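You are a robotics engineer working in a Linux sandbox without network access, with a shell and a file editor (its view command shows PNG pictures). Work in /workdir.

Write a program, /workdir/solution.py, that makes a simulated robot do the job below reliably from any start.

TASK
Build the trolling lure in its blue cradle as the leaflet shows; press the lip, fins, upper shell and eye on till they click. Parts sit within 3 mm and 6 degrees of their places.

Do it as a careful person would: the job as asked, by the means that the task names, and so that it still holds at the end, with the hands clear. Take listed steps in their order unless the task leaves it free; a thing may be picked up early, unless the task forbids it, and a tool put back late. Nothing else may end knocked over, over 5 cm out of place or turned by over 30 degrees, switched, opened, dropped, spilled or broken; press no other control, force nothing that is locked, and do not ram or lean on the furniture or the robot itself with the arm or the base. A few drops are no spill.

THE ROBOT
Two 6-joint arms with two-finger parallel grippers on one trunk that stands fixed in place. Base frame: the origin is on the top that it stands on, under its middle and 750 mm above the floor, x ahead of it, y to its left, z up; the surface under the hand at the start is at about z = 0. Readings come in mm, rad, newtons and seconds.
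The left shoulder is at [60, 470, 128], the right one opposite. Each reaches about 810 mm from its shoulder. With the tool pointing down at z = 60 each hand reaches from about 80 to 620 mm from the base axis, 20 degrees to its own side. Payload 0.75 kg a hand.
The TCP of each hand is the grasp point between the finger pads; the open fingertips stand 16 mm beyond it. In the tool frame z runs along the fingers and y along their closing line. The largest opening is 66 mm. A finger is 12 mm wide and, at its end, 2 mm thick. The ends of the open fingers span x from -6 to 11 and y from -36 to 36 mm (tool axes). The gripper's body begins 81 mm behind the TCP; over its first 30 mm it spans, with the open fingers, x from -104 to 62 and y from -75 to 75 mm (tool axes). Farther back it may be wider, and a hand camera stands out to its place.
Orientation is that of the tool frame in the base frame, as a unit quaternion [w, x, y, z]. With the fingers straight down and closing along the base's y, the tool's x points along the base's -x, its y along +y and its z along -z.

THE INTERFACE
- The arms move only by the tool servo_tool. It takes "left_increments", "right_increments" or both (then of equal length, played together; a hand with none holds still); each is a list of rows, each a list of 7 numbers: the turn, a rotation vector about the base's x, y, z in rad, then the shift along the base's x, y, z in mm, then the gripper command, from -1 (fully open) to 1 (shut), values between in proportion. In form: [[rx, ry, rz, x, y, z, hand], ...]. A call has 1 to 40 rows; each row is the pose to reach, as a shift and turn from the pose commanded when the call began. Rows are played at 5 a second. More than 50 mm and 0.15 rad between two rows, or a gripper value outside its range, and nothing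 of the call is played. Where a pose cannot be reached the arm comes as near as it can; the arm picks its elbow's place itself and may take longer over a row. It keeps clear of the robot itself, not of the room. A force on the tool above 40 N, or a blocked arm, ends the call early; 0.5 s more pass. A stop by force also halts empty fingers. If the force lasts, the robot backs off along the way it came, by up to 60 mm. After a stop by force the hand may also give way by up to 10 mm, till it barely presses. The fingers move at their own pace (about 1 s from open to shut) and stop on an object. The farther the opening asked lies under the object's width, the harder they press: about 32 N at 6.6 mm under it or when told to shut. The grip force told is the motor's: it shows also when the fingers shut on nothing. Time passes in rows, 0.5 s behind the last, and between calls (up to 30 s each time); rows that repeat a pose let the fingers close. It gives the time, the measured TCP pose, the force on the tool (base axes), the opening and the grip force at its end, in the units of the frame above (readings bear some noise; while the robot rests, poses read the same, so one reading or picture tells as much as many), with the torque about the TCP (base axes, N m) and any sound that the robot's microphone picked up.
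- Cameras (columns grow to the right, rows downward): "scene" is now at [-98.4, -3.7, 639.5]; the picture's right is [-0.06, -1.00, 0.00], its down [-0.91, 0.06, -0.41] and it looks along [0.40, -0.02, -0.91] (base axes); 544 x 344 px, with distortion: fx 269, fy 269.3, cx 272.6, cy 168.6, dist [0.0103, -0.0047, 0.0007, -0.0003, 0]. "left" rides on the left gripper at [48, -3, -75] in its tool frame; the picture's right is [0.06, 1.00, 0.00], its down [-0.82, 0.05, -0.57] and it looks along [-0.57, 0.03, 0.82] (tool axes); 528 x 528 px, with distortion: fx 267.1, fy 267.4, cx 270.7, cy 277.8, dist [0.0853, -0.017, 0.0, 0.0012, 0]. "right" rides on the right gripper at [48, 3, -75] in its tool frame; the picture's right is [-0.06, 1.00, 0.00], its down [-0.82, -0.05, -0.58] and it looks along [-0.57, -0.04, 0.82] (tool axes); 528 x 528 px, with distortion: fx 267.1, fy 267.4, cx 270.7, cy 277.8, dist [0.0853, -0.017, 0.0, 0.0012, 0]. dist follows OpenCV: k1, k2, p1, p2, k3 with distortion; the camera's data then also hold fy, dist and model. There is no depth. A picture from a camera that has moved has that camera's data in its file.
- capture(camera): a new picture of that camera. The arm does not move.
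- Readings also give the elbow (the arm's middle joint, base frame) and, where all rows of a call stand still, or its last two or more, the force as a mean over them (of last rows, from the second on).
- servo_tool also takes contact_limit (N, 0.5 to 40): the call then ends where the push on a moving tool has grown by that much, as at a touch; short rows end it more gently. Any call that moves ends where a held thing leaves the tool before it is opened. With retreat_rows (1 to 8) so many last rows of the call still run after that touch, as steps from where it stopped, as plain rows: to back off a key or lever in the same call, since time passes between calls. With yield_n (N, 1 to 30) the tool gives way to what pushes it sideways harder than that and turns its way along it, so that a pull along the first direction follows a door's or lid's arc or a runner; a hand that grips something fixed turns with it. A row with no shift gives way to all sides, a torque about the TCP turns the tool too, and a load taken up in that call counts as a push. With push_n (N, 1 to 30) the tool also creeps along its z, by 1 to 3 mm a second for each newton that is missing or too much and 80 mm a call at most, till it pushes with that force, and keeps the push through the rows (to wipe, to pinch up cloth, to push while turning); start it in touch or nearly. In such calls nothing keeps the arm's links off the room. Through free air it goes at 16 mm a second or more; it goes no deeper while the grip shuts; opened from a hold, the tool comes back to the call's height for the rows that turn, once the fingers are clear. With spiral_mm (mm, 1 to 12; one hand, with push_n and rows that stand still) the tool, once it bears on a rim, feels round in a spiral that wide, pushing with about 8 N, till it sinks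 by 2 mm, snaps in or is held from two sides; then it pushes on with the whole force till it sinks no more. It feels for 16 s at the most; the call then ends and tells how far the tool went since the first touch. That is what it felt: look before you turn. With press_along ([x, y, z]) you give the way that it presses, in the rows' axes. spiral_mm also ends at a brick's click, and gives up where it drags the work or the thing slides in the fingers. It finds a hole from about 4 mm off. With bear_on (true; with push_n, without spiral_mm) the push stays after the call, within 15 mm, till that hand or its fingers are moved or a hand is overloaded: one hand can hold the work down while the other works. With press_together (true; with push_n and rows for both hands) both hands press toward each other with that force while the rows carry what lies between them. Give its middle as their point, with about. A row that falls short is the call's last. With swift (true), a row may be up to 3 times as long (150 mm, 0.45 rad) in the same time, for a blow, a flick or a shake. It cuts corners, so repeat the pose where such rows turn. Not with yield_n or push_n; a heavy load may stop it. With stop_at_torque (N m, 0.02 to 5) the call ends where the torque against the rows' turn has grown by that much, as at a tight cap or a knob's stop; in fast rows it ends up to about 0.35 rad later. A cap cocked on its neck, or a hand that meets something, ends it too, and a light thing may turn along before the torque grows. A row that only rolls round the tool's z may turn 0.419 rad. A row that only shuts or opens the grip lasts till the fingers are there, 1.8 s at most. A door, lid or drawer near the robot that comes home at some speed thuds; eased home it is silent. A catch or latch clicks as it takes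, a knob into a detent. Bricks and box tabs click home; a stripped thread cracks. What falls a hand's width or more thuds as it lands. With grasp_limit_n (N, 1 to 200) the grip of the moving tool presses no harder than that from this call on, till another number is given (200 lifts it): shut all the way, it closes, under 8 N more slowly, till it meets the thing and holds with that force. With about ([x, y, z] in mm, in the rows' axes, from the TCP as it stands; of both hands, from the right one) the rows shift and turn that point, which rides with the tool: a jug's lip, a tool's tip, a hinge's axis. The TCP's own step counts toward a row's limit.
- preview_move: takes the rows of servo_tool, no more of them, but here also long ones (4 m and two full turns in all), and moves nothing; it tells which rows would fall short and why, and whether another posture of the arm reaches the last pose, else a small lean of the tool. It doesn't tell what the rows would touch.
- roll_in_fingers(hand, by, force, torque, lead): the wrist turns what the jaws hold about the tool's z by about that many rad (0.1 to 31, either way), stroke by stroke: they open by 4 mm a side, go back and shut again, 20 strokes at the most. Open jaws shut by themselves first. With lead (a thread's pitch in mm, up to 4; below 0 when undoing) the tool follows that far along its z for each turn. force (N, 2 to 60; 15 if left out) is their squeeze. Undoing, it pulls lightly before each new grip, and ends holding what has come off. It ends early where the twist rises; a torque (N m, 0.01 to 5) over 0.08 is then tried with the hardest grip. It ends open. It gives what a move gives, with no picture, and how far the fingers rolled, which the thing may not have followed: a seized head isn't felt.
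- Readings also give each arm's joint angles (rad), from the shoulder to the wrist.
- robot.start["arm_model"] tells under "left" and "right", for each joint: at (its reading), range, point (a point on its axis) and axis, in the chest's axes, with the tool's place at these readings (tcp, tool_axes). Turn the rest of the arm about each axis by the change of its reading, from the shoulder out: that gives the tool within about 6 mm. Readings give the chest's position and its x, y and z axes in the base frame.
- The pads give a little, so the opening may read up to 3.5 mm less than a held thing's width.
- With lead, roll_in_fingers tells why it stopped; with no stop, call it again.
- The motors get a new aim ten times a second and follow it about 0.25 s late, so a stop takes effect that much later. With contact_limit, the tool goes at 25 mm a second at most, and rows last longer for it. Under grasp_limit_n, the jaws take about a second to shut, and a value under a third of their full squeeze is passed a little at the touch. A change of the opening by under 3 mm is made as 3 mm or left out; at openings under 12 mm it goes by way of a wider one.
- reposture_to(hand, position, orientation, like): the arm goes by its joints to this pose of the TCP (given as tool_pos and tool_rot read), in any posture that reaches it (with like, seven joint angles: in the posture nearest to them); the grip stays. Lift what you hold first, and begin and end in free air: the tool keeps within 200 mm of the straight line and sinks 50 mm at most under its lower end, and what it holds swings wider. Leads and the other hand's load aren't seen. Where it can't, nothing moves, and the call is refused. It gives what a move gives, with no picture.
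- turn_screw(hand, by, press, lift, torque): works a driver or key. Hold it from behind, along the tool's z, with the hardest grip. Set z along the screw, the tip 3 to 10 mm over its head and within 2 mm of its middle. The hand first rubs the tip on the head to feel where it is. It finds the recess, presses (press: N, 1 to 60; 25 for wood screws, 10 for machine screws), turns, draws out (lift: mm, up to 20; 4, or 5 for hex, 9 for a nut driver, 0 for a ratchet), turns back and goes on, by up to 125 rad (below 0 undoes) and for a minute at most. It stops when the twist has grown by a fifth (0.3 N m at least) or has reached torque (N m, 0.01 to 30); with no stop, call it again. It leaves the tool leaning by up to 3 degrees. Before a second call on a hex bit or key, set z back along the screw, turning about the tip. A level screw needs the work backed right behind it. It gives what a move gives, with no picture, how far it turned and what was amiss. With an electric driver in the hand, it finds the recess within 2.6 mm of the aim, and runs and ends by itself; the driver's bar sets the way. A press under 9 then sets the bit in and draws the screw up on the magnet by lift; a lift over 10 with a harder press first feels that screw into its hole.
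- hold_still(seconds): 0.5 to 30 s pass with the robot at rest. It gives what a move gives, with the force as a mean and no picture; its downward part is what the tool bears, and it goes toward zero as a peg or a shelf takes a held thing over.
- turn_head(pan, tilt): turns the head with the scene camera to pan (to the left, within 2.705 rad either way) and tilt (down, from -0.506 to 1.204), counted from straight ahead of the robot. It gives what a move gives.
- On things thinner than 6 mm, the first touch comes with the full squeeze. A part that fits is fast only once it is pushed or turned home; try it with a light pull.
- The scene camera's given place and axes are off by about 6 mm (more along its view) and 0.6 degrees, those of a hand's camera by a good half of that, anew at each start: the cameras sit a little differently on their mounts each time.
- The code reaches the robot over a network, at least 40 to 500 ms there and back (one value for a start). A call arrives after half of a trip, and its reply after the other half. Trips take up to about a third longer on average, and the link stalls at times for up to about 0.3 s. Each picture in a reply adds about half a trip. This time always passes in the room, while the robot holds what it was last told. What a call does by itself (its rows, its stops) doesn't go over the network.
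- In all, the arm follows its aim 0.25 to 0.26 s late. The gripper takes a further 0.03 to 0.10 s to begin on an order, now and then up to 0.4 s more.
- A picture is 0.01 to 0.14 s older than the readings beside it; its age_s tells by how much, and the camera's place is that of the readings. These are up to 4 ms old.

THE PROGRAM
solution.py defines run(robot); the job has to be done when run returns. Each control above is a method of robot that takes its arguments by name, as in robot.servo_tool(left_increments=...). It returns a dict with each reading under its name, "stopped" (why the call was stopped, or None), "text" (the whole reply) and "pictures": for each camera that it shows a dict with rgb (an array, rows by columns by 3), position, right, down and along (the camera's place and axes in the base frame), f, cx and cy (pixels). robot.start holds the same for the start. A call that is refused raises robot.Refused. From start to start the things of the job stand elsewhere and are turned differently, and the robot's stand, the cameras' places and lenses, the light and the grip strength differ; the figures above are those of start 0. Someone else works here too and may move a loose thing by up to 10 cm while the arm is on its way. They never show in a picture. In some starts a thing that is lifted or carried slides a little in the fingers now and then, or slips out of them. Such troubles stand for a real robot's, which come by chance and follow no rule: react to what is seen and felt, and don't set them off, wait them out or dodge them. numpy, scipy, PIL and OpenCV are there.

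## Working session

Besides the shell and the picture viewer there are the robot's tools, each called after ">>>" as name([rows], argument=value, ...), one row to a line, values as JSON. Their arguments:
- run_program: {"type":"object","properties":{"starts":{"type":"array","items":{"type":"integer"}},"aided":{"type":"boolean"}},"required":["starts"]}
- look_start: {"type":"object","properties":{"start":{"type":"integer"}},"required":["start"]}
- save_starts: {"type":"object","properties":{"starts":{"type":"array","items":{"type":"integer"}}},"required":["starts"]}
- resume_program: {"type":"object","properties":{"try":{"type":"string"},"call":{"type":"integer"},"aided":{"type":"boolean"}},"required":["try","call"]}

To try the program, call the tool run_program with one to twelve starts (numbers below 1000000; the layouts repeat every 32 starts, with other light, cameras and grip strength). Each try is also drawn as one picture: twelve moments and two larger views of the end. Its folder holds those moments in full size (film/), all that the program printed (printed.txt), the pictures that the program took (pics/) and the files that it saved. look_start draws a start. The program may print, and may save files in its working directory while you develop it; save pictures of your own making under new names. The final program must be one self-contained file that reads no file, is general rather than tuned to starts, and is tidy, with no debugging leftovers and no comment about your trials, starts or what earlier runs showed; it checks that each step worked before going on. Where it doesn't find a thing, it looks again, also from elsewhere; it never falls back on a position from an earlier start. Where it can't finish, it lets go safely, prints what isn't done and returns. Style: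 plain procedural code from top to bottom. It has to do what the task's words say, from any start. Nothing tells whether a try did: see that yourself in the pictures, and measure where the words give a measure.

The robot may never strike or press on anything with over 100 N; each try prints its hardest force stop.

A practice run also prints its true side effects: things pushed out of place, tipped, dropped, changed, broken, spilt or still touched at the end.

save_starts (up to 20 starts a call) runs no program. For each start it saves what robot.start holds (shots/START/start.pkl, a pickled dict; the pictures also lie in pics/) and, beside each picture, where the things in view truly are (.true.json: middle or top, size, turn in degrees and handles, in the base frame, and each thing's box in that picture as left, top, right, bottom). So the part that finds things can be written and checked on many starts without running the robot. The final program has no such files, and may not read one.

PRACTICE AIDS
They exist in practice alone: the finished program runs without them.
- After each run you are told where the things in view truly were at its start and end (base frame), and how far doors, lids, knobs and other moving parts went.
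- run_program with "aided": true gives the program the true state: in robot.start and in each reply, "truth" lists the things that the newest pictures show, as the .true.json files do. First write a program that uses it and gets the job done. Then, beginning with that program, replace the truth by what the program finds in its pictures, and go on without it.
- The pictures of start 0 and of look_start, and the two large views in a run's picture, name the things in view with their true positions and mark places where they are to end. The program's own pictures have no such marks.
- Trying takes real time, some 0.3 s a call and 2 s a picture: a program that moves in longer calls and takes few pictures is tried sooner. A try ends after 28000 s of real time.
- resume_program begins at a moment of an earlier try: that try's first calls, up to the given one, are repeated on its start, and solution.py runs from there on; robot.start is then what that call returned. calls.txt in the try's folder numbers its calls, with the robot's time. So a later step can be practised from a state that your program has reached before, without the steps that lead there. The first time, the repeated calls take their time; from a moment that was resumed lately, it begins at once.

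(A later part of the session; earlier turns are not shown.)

```bash
cd /workdir; ls; wc -l src/*.py; cat build.py; cat exp.py; cat harness.py
```

```text
EL.pkl
EL2.pkl
EL3.pkl
V.pkl
__pycache__
an1.py
an2.py
an3.py
an4.py
an5.py
an6.py
an7.py
ba.py
ba2.py
ba3.py
ba4.py
build.py
dev.py
dome.pkl
e1.py
e2.py
e3.py
ed.py
exp.py
fixmark.py
geo.py
grid.pkl
harness.py
hv.py
lib.py
mont.py
old
pics
plot.py
runs
shots
sm.py
solution.py
src
start0
t1.py
t10.py
t11.py
t12.py
t13.py
t14.py
t15.py
t16.py
t17.py
t18.py
t19.py
t2.py
t20.py
t21.py
t22.py
t23.py
t24.py
t25.py
t26.py
t27.py
t28.py
t29.py
t3.py
t30.py
t31.py
t32.py
t33.py
t34.py
t35.py
t36.py
t37.py
t4.py
t5.py
t6.py
t7.py
t8.py
t9.py
tex.pkl
v
   85 src/a_frames.py
  269 src/b_arm.py
  283 src/c_sight.py
  187 src/d_parts.py
  216 src/e_room.py
  299 src/f_finding.py
  162 src/g_grasps.py
  323 src/h_handling.py
  121 src/i_job.py
 1945 total
import glob,sys
def source(): return ''.join(open(f).read() for f in sorted(glob.glob('/workdir/src/*.py')))
if __name__=='__main__':
    if len(sys.argv)>1:   # dev: python3 build.py exp.py
        open('/workdir/solution.py','w').write(source()+'\n\n'+open('/workdir/harness.py').read()+'\n\n'+open(sys.argv[1]).read())
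    else: open('/workdir/solution.py','w').write(source())
    compile(open('/workdir/solution.py').read(),'solution.py','exec')
def report(kind, seat):
    part = [p for p in PARTS if p['kind'] == kind and p['seat'] == seat]
    if not part: return
    t, s = true_at(kind, middle(kind, part[0]['pose'])), true_at('lower shell', np.zeros(3))
    trace('TRUE', t and (t['centre'].round(1), t['yaw'], t['tilt']), s and (s['centre'].round(1), s['yaw'], s['tilt']))
def experiment(robot):
    LOG['tag'] = 'survey'
    survey(robot); mark('cal'); print('missing', missing())
    for kind in ORDER:
        for seat in range(len(SEATS.get(kind, [0]))):
            LOG['tag'] = (kind, seat); trace('=====', kind, seat); mark('%s%d' % (kind, seat))
            ok = assemble(robot, kind, seat); report(kind, seat)
            if not ok: print(kind, 'FAILED', end='; ')
            save()
            if not ok and kind == 'lower shell': return
    for h in HANDS: park(robot, h)
import gzip, pickle, time, glob, os
np.set_printoptions(precision=2, suppress=True, linewidth=190)
LOG = {'calls': [], 'views': [], 'truth': None, 'n': 0, 't': 0, 'marks': []}
class Rec:
    def __init__(s, r):
        s.r = r; s.start = r.start; s.Refused = r.Refused; LOG['truth'] = r.start.get('truth'); LOG['truth0'] = LOG['truth']
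        LOG['all'] = {}
    def __getattr__(s, name):
        f = getattr(s.r, name)
        def call(**k):
            rep = f(**k); LOG['n'] += 1; LOG['t'] = rep.get('t', LOG['t']); LOG['last'] = rep
            extra = {a: b for a, b in rep.items() if not a.startswith(('left', 'right', 'chest', 'head', 'text', 'truth', 'pictures', 'taken', 'stops so far', 'stopped in')) and a != 't' and b is not None}
            if extra: trace('reply', *[str(b)[:75] for b in extra.values()])
            if rep.get('truth'): LOG['truth'] = rep['truth']
            LOG['calls'].append((LOG['n'], name, {a: (b if not a.endswith('increments') else (a[0], len(b), b[-1])) for a, b in k.items()},
                                 {a: b for a, b in rep.items() if a not in ('pictures', 'truth')}))
            return rep
        return call
_look = look
def look(robot, hand, *a, **k):
    v = _look(robot, hand, *a, **k)
    LOG['views'].append(dict({a: b for a, b in v.items() if not (isinstance(b, np.ndarray) and b.size > 1000)}, n=LOG['n'], truth=LOG['truth'], tag=LOG.get('tag'),
                             tools={h: tool(h) for h in HANDS}, widths={h: ARMS[h]['width'] for h in HANDS}, qs={h: ARMS[h]['q'] for h in HANDS},
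                             parts=[dict(p) for p in PARTS]))
    os.makedirs('views', exist_ok=True); cv2.imwrite('views/%d.png' % LOG['n'], v['rgb'][:, :, ::-1], [cv2.IMWRITE_PNG_COMPRESSION, 1])
    return v
STATE = ('ARMS', 'PARTS', 'WORLD')
def slim(): return dict(ARMS=ARMS, PARTS=PARTS, WORLD={k: (v.astype(np.float16) if k in ('ground', 'walls') else v) for k, v in WORLD.items()})
def fat():
    for k in ('ground', 'walls'): WORLD[k] = WORLD[k].astype(np.float32)
def save():
    LOG.pop('last', None)
    pickle.dump((LOG, slim()), open('log.pkl', 'wb'))
def mark(name):
    pickle.dump((slim(), LOG['n'], LOG.get('offset')), gzip.open('mark_%s.pkl' % name, 'wb', 1))
    trace('MARK', name, round(LOG['t']))
def restore(run, name):
    st, LOG['n'], LOG['offset'] = pickle.load(gzip.open('/workdir/runs/%s/mark_%s.pkl' % (run, name), 'rb'))
    for k, v in st.items(): globals()[k].clear(); (globals()[k].update if isinstance(v, dict) else globals()[k].extend)(v)
    fat()
def truth(name=None):
    if LOG.get('offset') is None:
        LOG['offset'] = np.array([t for t in LOG['truth0'] if t['name'] == 'upper lure shell'][0]['centre']) - [100, -140, 30]
    return [dict(t, centre=np.array(t['centre']) - LOG['offset']) for t in LOG['truth'] if name is None or name in t['name']]
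def down(x, y, z, yaw=0, pitch=0, roll=0):
    return pose((x, y, z), spin(2, np.radians(yaw)) @ spin(1, np.radians(pitch)) @ spin(0, np.radians(roll)) @ DOWN)
def run(robot):
    robot = Rec(robot); t0 = time.time()
    try: experiment(robot)
    finally:
        save(); print('calls', LOG['n'], 'pics', len(LOG['views']), 'sim t', round(LOG['t']), 'real', round(time.time() - t0), 'cpu', round(time.process_time()))
def txt(r,h):
    skip=('left_','right_','left j','right j','chest','head','t:','truth')
    return 'w%.1f g%.0f F%s | '%(r[h+'_gripper_width'],r[h+'_grasp_force'],np.round(r[h+'_ft_force']))+' '.join(l for l in r['text'].split('\n') if not l.startswith(skip))[:420]
def ps(T): return '%s r%s'%(T[:3,3].round(1),np.degrees(turn_vector(T[:3,:3])).round(1))
def tt(name): return ['%s y%d t%d'%(t['centre'].astype(int),t['yaw'],t['tilt']) for t in truth(name)]

def fmt(x):
    if isinstance(x, dict) and 'kind' in x: return '%s@%s s%.2f' % (x['kind'], middle(x['kind'], x['pose']).round(1), x['score'])
    if isinstance(x, np.ndarray) and x.shape == (4, 4): return ps(x)
    if isinstance(x, np.ndarray) and x.shape == (6,): return '%s r%s' % (x[3:].round(1), np.degrees(x[:3]).round(1))
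    if isinstance(x, float): return '%.2f' % x
    return str(x)
def trace(what, *a):
    if what == 'at': a = (a[0], gap(a[1], tool(a[0])), 'lean %d' % np.degrees(np.arccos(-a[1][2, 2])), a[2])
    if what == 'lifted': a = (ARMS[a[0]]['width'],)
    if what == 'held': a = (displacement(a[1], a[0]), a[2])
    line = '%d %s %s' % (LOG['n'], what, ' '.join(fmt(x) for x in a))
    open('trace.txt', 'a').write(' '.join(line.split()) + '\n')
def true_at(kind, c):
    t = [t for t in truth() if KIND.get(t['name']) == kind]
    return min(t, key=lambda t: np.linalg.norm(t['centre'] - c)) if t else None
KIND={'lower lure shell':'lower shell','upper lure shell':'upper shell','lead ballast weight':'lead','brass ballast weight':'brass','rattle ball':'ball','hook swivel':'swivel','diving lip':'lip','tail fin':'tail fin','back fin':'back fin','belly fin':'belly fin','lure eye':'eye'}
def restore_at(robot, run, n):
    L, st = pickle.load(open('/workdir/runs/%s/log.pkl' % run, 'rb'))
    for k, v in st.items(): globals()[k].clear(); (globals()[k].update if isinstance(v, dict) else globals()[k].extend)(v)
    PARTS[:] = [d for d in L['views'] if d['n'] <= n][-1]['parts']
    LOG['n'], LOG['offset'] = n, L.get('offset')
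    r = [c[3] for c in L['calls'] if c[0] <= n and 't' in c[3]][-1]
    for h in HANDS:
        inc = [c[2][h + '_increments'] for c in L['calls'] if c[0] <= n and h + '_increments' in c[2]][-1]
        ARMS[h].update(grip=inc[2][6], slack=np.zeros(6), q=backward(h, read_pose(r, h)))
    fat()
    note_reply(r)
```

```bash
cd /workdir; cat src/i_job.py; cat src/h_handling.py
```

```text
# ---------------------------------------------------------------- looking round

# Where the left hand takes its first pictures: place, turn about z and lean. The right one mirrors them.
FIRST_LOOKS = [(-10, 200, 135, 0, 0), (-30, 140, 115, -70, 0), (-40, 230, 95, 60, 0), (40, 160, 85, -130, 0),
               (-60, 210, 80, 0, 20)]
SURVEY = [(-100, 30), (70, 30), (70, 130), (-100, 130), (-100, 230), (70, 230), (70, 330), (-100, 330)]


def look_at(robot, hand, place, distance, along=-UP):
    """A list with a view of a place, or an empty one if the hand cannot see it."""
    T = viewpoint(hand, place, distance, along)
    return [look(robot, hand)] if T is not None and travel(robot, hand, T) else []


def survey(robot):
    """Finds the kit, calibrates the arms on it and finds the parts; tells whether there is a kit."""
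    meet_arms(robot)
    mat = find_mat(robot.start['pictures']['scene'])
    for pan in (0.0, 0.2, -0.2):
        if mat is None:
            note_reply(robot.turn_head(pan=pan, tilt=1.15))
            mat = find_mat(robot.capture(camera='scene')['pictures']['scene'])
    if mat is None:
        return False
    for hand in HANDS:
        ARMS[hand]['base'] = inverse(mat)
    map_room(inverse(mat))
    for hand in HANDS:
        park(robot, hand)
    views = []
    for hand, side in zip(HANDS, (1, -1)):
        own = []
        for x, y, z, yaw, lean in FIRST_LOOKS:
            T = pose((x, side * y, z), spin(2, np.radians(side * yaw)) @ spin(1, np.radians(lean)) @ DOWN)
            if joint_room(hand, T) > 0 and travel(robot, hand, T):
                own.append(look(robot, hand))
        for x, y in SURVEY:
            own += look_at(robot, hand, (x, side * y, MAT_TOP), 200)
        park(robot, hand)
        for width in (66, 20):
            open_to(robot, hand, width)
            slide(robot, hand, (0, 0, 0), hold=2)
            measure_fingers(look(robot, hand), hand)
        ARMS[hand]['grip'] = -1.0
        learn_grey(hand, own)
        views += own
    leaflet = find_leaflet(views)
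    if leaflet is not None:
        map_room(inverse(mat), leaflet @ pose((-4, 0, 0)), LEAFLET_HALF + 15)
    find_parts(views)
    return True


def search(robot, kind, around, rounds=4):
    """Looks for a missing part: near a place first, then all over the table."""
    rings = [] if around is None else [[around[:2]], around[:2] + box((-60, 60), (-60, 60), 0)[:, :2]]
    rings += [box(np.arange(-150, 130, 90), np.arange(0, 400, 95) * side, 0)[:, :2] for side in (1, -1)]
    before = missing()[kind]
    for ring in rings[:rounds]:
        views = []
        for x, y in ring:
            hand = min(HANDS, key=lambda hand: np.linalg.norm(shoulder(hand) - (x, y, 0)))
            for dy in (-0.3, 0.3) if len(ring) == 1 else (0,):
                views += look_at(robot, hand, (x, y, MAT_TOP), 160, (0, dy, -1))
        find_parts(views, np.mean(ring, axis=0), np.ptp(ring, axis=0) / 2 + 90)
        trace('search', kind, len(views), missing())
        if missing().get(kind, 0) < before:
            return True
    return False


# ---------------------------------------------------------------- the job

ORDER = ('lower shell', 'lead', 'brass', 'ball', 'swivel', 'lip', 'belly fin', 'back fin', 'tail fin', 'upper shell', 'eye')


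def forget(part):
    """Takes a part off the list of those whose place is known; gives where it last was."""
    PARTS[:] = [other for other in PARTS if other is not part]
    return middle(part['kind'], part['pose'])


def finish(robot, hand, part, clicks):
    """Checks a part that was let go in its seat, and presses it home if it is still to click; tells whether it is done."""
    for attempt in range(3):
        views = lure_is_home(robot)
        if views is None or part is not lure() and not sits(part, views):
            return False
        if part['kind'] not in CLICKING or WORLD['clicks'] > clicks:
            return True
        if attempt < 2:
            poke(robot, hand, part, clicks)
    trace('unclicked')
    return True


def assemble(robot, kind, seat):
    """One step of the leaflet; tells whether it worked."""
    last, patience = None, 9
    for _ in range(8):
        if not any(part['kind'] == kind and part['seat'] is None for part in PARTS) and not search(robot, kind, last):
            return False
        goal = seat_pose(kind, seat)
        plan, part = min(((plan_for(part, goal, patience), part) for part in PARTS
                          if part['kind'] == kind and part['seat'] is None), key=lambda pair: pair[0]['price'])
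        trace('plan', plan['hand'], part, plan['rest'] is not None, plan['price'])
        if np.isfinite(plan['price']) and inspect(robot, part, plan):
            plan, clicks = plan_for(part, goal, patience, [plan['hand']]), WORLD['clicks']
            if not np.isfinite(plan['price']):
                continue
            if take(robot, part, plan):
                if plan['rest'] is not None:
                    put_down(robot, part, plan['rest'])
                    patience += 6
                elif put_in(robot, part, seat) and finish(robot, plan['hand'], part, clicks):
                    return True
        last = forget(part)
        search(robot, kind, last, 2)
    return False


# ---------------------------------------------------------------- taking a part

def lure():
    return next(part for part in PARTS if part['kind'] == 'lower shell')


def views_on(part, views):
    """The views, less what the other parts hide of this one."""
    shell, centre = lure(), middle(part['kind'], part['pose'])
    if part is shell:
        return [without(view, [other for other in PARTS if other is not shell], 5) for view in views]
    others = [other for other in PARTS if other is not part and not ('shell' in other['kind'] and other['seat'] == 0)]
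    return [dict(without(view, [other for other in others if (middle(other['kind'], other['pose']) - centre)
                                @ unit(view['pose'][:3, 3] - centre) > 2]), face=shell['pose']) for view in views]


def backed(T, by):
    return T @ pose((0, 0, -by))


def approach(robot, hand, T):
    """Brings the fingers to T along their own direction."""
    settle(robot, hand, backed(T, 16), within=1.0)
    for back in (9, 4, 1):
        step_to(robot, hand, backed(T, back)[:3, 3])
    settle(robot, hand, T, within=0.5, angle=0.1)


def shut(robot, hand):
    ARMS[hand]['grip'] = 1.0
    slide(robot, hand, (0, 0, 0), hold=3, grasp_limit_n=200)


def holds(hand, width):
    return max(width - 3.6, 0.6) < ARMS[hand]['width'] < width + 1.5


def confirm(part, views):
    """Fits a lying part anew; tells whether it is still there."""
    kind, views = part['kind'], views_on(part, views)
    found = settled(kind, views, part['pose'])
    trace('confirm', part, found)
    if found['score'] > 0.7 * SURE[kind]:
        part['pose'] = rested(kind, views, found['pose'])
    return found['score'] > 0.7 * SURE[kind]


def inspect(robot, part, plan):
    """Looks at a part from beside and above the planned grasp; tells whether it is still there."""
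    hand, T = plan['hand'], plan['tool']
    aim_grip(hand, plan['width'] + PLAY + 3 * (plan['width'] > 40))
    sides = backed(T, 28) @ pose([(-45, 0, 0), (0, 45, 0), (0, -45, 0), (-25, 0, -30), (25, 0, -30), (0, 0, -40)])
    usable = (joint_room(hand, sides) > 0) & (clearance(widened(height_map(), 10), sides, hand_points(hand)) > 8)
    views = []
    for place in (sides[usable.argmax()], backed(T, 28)):
        travel(robot, hand, place)
        views.append(look(robot, hand))
    return confirm(part, views)


def take(robot, part, plan):
    """Picks a part up; tells whether the hand has it."""
    hand, T = plan['hand'], plan['tool']
    aim_grip(hand, plan['width'] + PLAY + 3 * (plan['width'] > 40))
    if np.linalg.norm(gap(tool(hand), T)[:3]) > 0.2:
        travel(robot, hand, backed(T, 25))
    approach(robot, hand, T)
    trace('at', hand, T, plan['price'])
    in_hand = inverse(tool(hand)) @ part['pose']
    in_hand[1, 3] = (inverse(T) @ part['pose'])[1, 3]
    shut(robot, hand)
    part.update({'hand': hand, 'in hand': in_hand, 'width': plan['width'], 'seat': None})
    trace('shut', ARMS[hand]['width'])
    if holds(hand, plan['width']):
        move(robot, hand, shifted(tool(hand), 22 * UP), 6.0)
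    trace('lifted', hand)
    if holds(hand, plan['width']):
        return True
    WORLD['failed grasps'].append(T)
    let_go(robot, hand)
    return False


def let_go(robot, hand):
    """Opens the fingers a little and draws them off."""
    for part in PARTS:
        if part['hand'] == hand:
            part['hand'] = None
    if touches(hand):
        bear(robot, hand, -2.5 * UP)
    open_to(robot, hand, ARMS[hand]['width'] + 1.5 + LEAVE)
    T = tool(hand)
    step_to(robot, hand, backed(T, 7)[:3, 3])
    move(robot, hand, backed(T, 26), 6.0)


def put_down(robot, part, rest):
    """Sets the held part down on the mat."""
    hand, T = part['hand'], rest @ inverse(part['in hand'])
    travel(robot, hand, shifted(T, 22 * UP))
    if holds(hand, part['width']):
        settle(robot, hand, shifted(T, 8 * UP), within=2.0, angle=0.04)
        sink(robot, hand, T[2, 3] - 1.5, 4)
    let_go(robot, hand)


# ---------------------------------------------------------------- watching the lure and the held part

def seat_pose(kind, seat):
    return CRADLE if kind == 'lower shell' else lure()['pose'] @ SEATS[kind][seat]


def place_lure(T):
    """Notes where the lure is, with all that sits in it."""
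    lure()['pose'] = T
    for part in PARTS:
        if part['seat'] is not None and part is not lure():
            part['pose'] = seat_pose(part['kind'], part['seat'])


def refit(part, views, spread, others, shifts):
    """The part fitted from where it was, or from one of the other poses if that does clearly better; and its share."""
    kind, views, fits = part['kind'], views_on(part, views), []
    slid = sorted((slide_over(kind, views, T, shifts) for T in others), key=lambda tried: -tried[0])
    for start in [part['pose']] + [T for _, T in slid[:2]]:
        T, share = fit_part(kind, views, start, spread, (6, 4, 3, 2, 2) if 'shell' in kind else (4, 3, 2, 2))
        far = np.linalg.norm(displacement(part['pose'], T).reshape(2, 3), axis=1) @ [0.4, 0.01]
        fits.append((share - 0.08 * bool(fits) - far * min(2 * fits[0][1] if fits else 1, 1), share, T))
    _, share, T = max(fits, key=lambda fit: fit[0])
    return T, share


def see_lure(views):
    """Fits the lure anew; tells whether it lies home in its cradle."""
    top = next((part for part in PARTS if part['kind'] == 'upper shell' and part['seat'] is not None), lure())
    tipped = CRADLE @ pose(R=spin(0, np.arange(-.2, .21, .05)))
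    T, share = refit(top, views, [.02, .04 if top is lure() else .004, .01, 1.5, 1.5, 1.5], tipped,
                     box((0,), np.arange(-16, 17, 2), np.arange(0, 9, 2)))
    trace('lure', T, share)
    if share > 0.25:
        place_lure(T)
    off = np.abs(gap(CRADLE, lure()['pose']))
    return (off < [0.02, 0.075, 0.04, 2.5, 2.5, 2]).all()


def see_held(part, views):
    """Fits a held part anew, also where it has slid."""
    T = tool(part['hand'])
    axes = np.kron(np.eye(2), T[:3, :3])
    spread = axes @ np.diag(np.square([.05, .06, .05, 2, .6, 2])) @ axes.T
    fitted, share = refit(part, views, spread, T @ pose(R=spin(1, np.arange(-.3, .31, .1))) @ part['in hand'],
                          box(np.arange(-6, 6.1), (0,), np.arange(-6, 6.1)) @ T[:3, :3].T)
    trace('held', inverse(T) @ fitted, part['in hand'], share)
    if share > 0.25:
        part['pose'], part['in hand'] = fitted, inverse(T) @ fitted


# ---------------------------------------------------------------- putting a part in its place

CLICKING = {'lip': (0, 4, 7), 'belly fin': (0, 0, 6), 'back fin': (0, 0, 6), 'tail fin': (0, 0, 6),
            'upper shell': (0, 5, 18.7), 'eye': (0, 0, 9.3)}      # and where a finger presses each
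# The lip enters its slot with its inner corner first, and a little outside its place.
LIP_ENTRY = pose((0, 1.0, 0), spin(0, 0.05))


def aim_pose(part, seat, height):
    """The held part's pose at this height on its way into its seat."""
    goal = seat_pose(part['kind'], seat)
    entry = goal @ LIP_ENTRY if part['kind'] == 'lip' else goal
    return shifted(nearest_same(part['kind'], part['pose'], entry), height * goal[:3, 2])


def height_over(part, seat):
    return gap(seat_pose(part['kind'], seat), part['pose'])[5]


def bring(robot, part, seat):
    """Carries the held part over its seat, with the other hand watching; tells whether it got there."""
    hand, kind, goal = part['hand'], part['kind'], seat_pose(part['kind'], seat)
    prices, T = fittings(hand, kind, goal, inverse(part['in hand'])[None], part['width'], room_without(part))
    best = (np.minimum(prices, 50 + effort(hand, T)) + 0.1 * way_to(hand, T)).argmin()
    travel(robot, hand, shifted(T[best, 0], (ENTRY[kind] + 13) * UP))
    if holds(hand, part['width']):
        watch(robot, OTHER[hand], middle(kind, goal) + 10 * UP, goal[:3, 0] * (kind == 'lip'))
    return holds(hand, part['width'])


def line_up(robot, part, seat):
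    """Lines the held part up just over its seat, by both cameras; tells whether it is still in the hand."""
    hand, kind = part['hand'], part['kind']
    angle = 0.008 if 'shell' in kind else 0.02 if kind == 'lip' else 0.03
    for attempt in range(5):
        views = [look(robot, side) for side in HANDS]
        if kind != 'lower shell':
            see_lure(views)
        see_held(part, views)
        aim, point = aim_pose(part, seat, ENTRY[kind] + 2.5), part['in hand'][:3, 3]
        T, miss = aim @ inverse(part['in hand']), displacement(part['pose'], aim)
        trace('miss', miss)
        if np.hypot(*miss[3:5]) < 0.6 and abs(miss[5]) < 1.5 and np.linalg.norm(miss[:3]) < 1.5 * angle:
            break
        if np.linalg.norm(miss[:3]) > angle * (1.5 if attempt else 1) and joint_room(hand, T) > -0.1:
            settle(robot, hand, shifted(T, 9 * UP), point, 9, angle)
        if part['pose'][2, 3] > aim[2, 3] + 7:
            step_to(robot, hand, aim[:3, 3] + 3 * UP, point)
        settle(robot, hand, T, point, 0.35, 4)
        if not holds(hand, part['width']):
            break
    return holds(hand, part['width'])


def lower(robot, part, seat):
    """Lowers the held part into its seat, feeling for it if it lands on the rim; tells whether it went in."""
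    hand, kind, point = part['hand'], part['kind'], part['in hand'][:3, 3]
    for height in (ENTRY[kind] + 0.3, ENTRY[kind] - 2):
        step_to(robot, hand, aim_pose(part, seat, height)[:3, 3], point)
    bottom = tool(hand)[2, 3] - height_over(part, seat) + RELEASE[kind]
    inside = max(ENTRY[kind] - 2.8, RELEASE[kind] + 1)
    sink(robot, hand, bottom)
    trace('low', gap(seat_pose(kind, seat), part['pose'])[3:], ARMS[hand]['force'])
    if height_over(part, seat) > inside and kind != 'lower shell':
        feel(robot, hand)
        sink(robot, hand, bottom)
        trace('felt', gap(seat_pose(kind, seat), part['pose'])[3:], ARMS[hand]['force'])
    return height_over(part, seat) < inside


def rock(robot, hand):
    """Pushes the held lure down and toward each of the cradle's stops, so that it drops between them."""
    for force in ((0, 0, -8), (0, 17, -8), (0, -17, -8), (0, 5, -8)):
        bear(robot, hand, np.array(force, float))
        trace('rock', tool(hand)[:3, 3], ARMS[hand]['force'])


def press(robot, hand, clicks, most):
    """Presses down harder and harder, till more than so many clicks have been heard."""
    for force in range(12, most + 1, 3):
        if WORLD['clicks'] > clicks or ARMS[hand]['force'][2] < force - 1 and bear(robot, hand, -force * UP)['stopped']:
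            break
        trace('press', force, tool(hand)[:3, 3], ARMS[hand]['force'].round())


def poke(robot, hand, part, clicks):
    """Presses a part that sits in its seat with the ends of the shut fingers, till it clicks."""
    T = pose(carry(part['pose'], np.array([CLICKING[part['kind']]]))[0] + 3 * UP, tool_turns((0, 10, 20)))
    across = np.abs(T[:, :3, 0] @ part['pose'][:3, 1]) * (part['kind'] == 'lip')
    T = T[(np.minimum(strain(hand, T, 2, 0, room_without(part)), 50 + effort(hand, T)) + 0.3 * way_to(hand, T)
           + 6 * across).argmin()]
    ARMS[hand]['grip'] = 1.0
    travel(robot, hand, backed(T, 22))
    approach(robot, hand, T)
    sink(robot, hand, T[2, 3] - 5)
    trace('poke', tool(hand)[:3, 3] - T[:3, 3] + 3 * UP, ARMS[hand]['force'])
    press(robot, hand, clicks, 30)
    bear(robot, hand, 0 * UP)
    move(robot, hand, backed(T, 24), 6.0)


def put_in(robot, part, seat):
    """Puts the held part into its seat, presses it home and lets go; tells whether it went in."""
    hand, kind, clicks = part['hand'], part['kind'], WORLD['clicks']
    for _ in range(4):
        if not (bring(robot, part, seat) and line_up(robot, part, seat)):
            break
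        if lower(robot, part, seat) or WORLD['clicks'] > clicks:
            if kind == 'lower shell':
                rock(robot, hand)
            if kind == 'lip' and WORLD['clicks'] == clicks:
                inward = seat_pose(kind, seat) @ pose((0, -0.7, height_over(part, seat)))
                step_to(robot, hand, inward[:3, 3], part['in hand'][:3, 3])
            if kind in CLICKING:
                press(robot, hand, clicks, 24)
            let_go(robot, hand)
            part['seat'], part['pose'] = seat, seat_pose(kind, seat)
            return True
        bear(robot, hand, 0 * UP)
        move(robot, hand, shifted(tool(hand), 10 * UP), 5.0)
    if holds(hand, part['width']):
        room = room_without(part)
        put_down(robot, part, best_rest(hand, part, part['in hand'], part['width'], free_spots(part, [hand], room[0]), room)[1])
    part['hand'] = None
    return False


def reseat(robot):
    """Takes the lure by its sides, where it rides on one of the cradle's stops, and rocks it in."""
    T = lure()['pose'] @ np.array([row[0] for row in GRASPS['lower shell']])
    _, hand, best = min((price, hand, best) for hand in HANDS
                        for best, price in enumerate(effort(hand, T) + 0.1 * way_to(hand, T) + 0.02 * T[:, 1, 3]))
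    aim_grip(hand, 66)
    travel(robot, hand, backed(T[best], 35))
    approach(robot, hand, T[best])
    goal = CRADLE @ inverse(lure()['pose']) @ tool(hand)
    shut(robot, hand)
    if holds(hand, 54):
        if np.linalg.norm(gap(CRADLE, lure()['pose'])[3:5]) > 2:
            settle(robot, hand, shifted(goal, 8 * UP), within=0.6)
        sink(robot, hand, goal[2, 3])
        rock(robot, hand)
        place_lure(CRADLE)
    let_go(robot, hand)
    watch(robot, OTHER[hand], CRADLE[:3, 3])


def lure_is_home(robot):
    """Looks whether the lure lies home in its cradle, and puts that right; gives the last views, or None."""
    for _ in range(4):
        views = [look(robot, hand) for hand in HANDS]
        if see_lure(views):
            return views
        trace('reseat')
        reseat(robot)
    return None


def sits(part, views):
    """Whether the views show a part in its seat."""
    kind = part['kind']
    T, share = fit_part(kind, views_on(part, views), part['pose'], [.1] * 3 + [2, 2, 4])
    trace('seat', displacement(part['pose'], T), share, likeness(kind, views_on(part, views), part['pose']))
    return True
```

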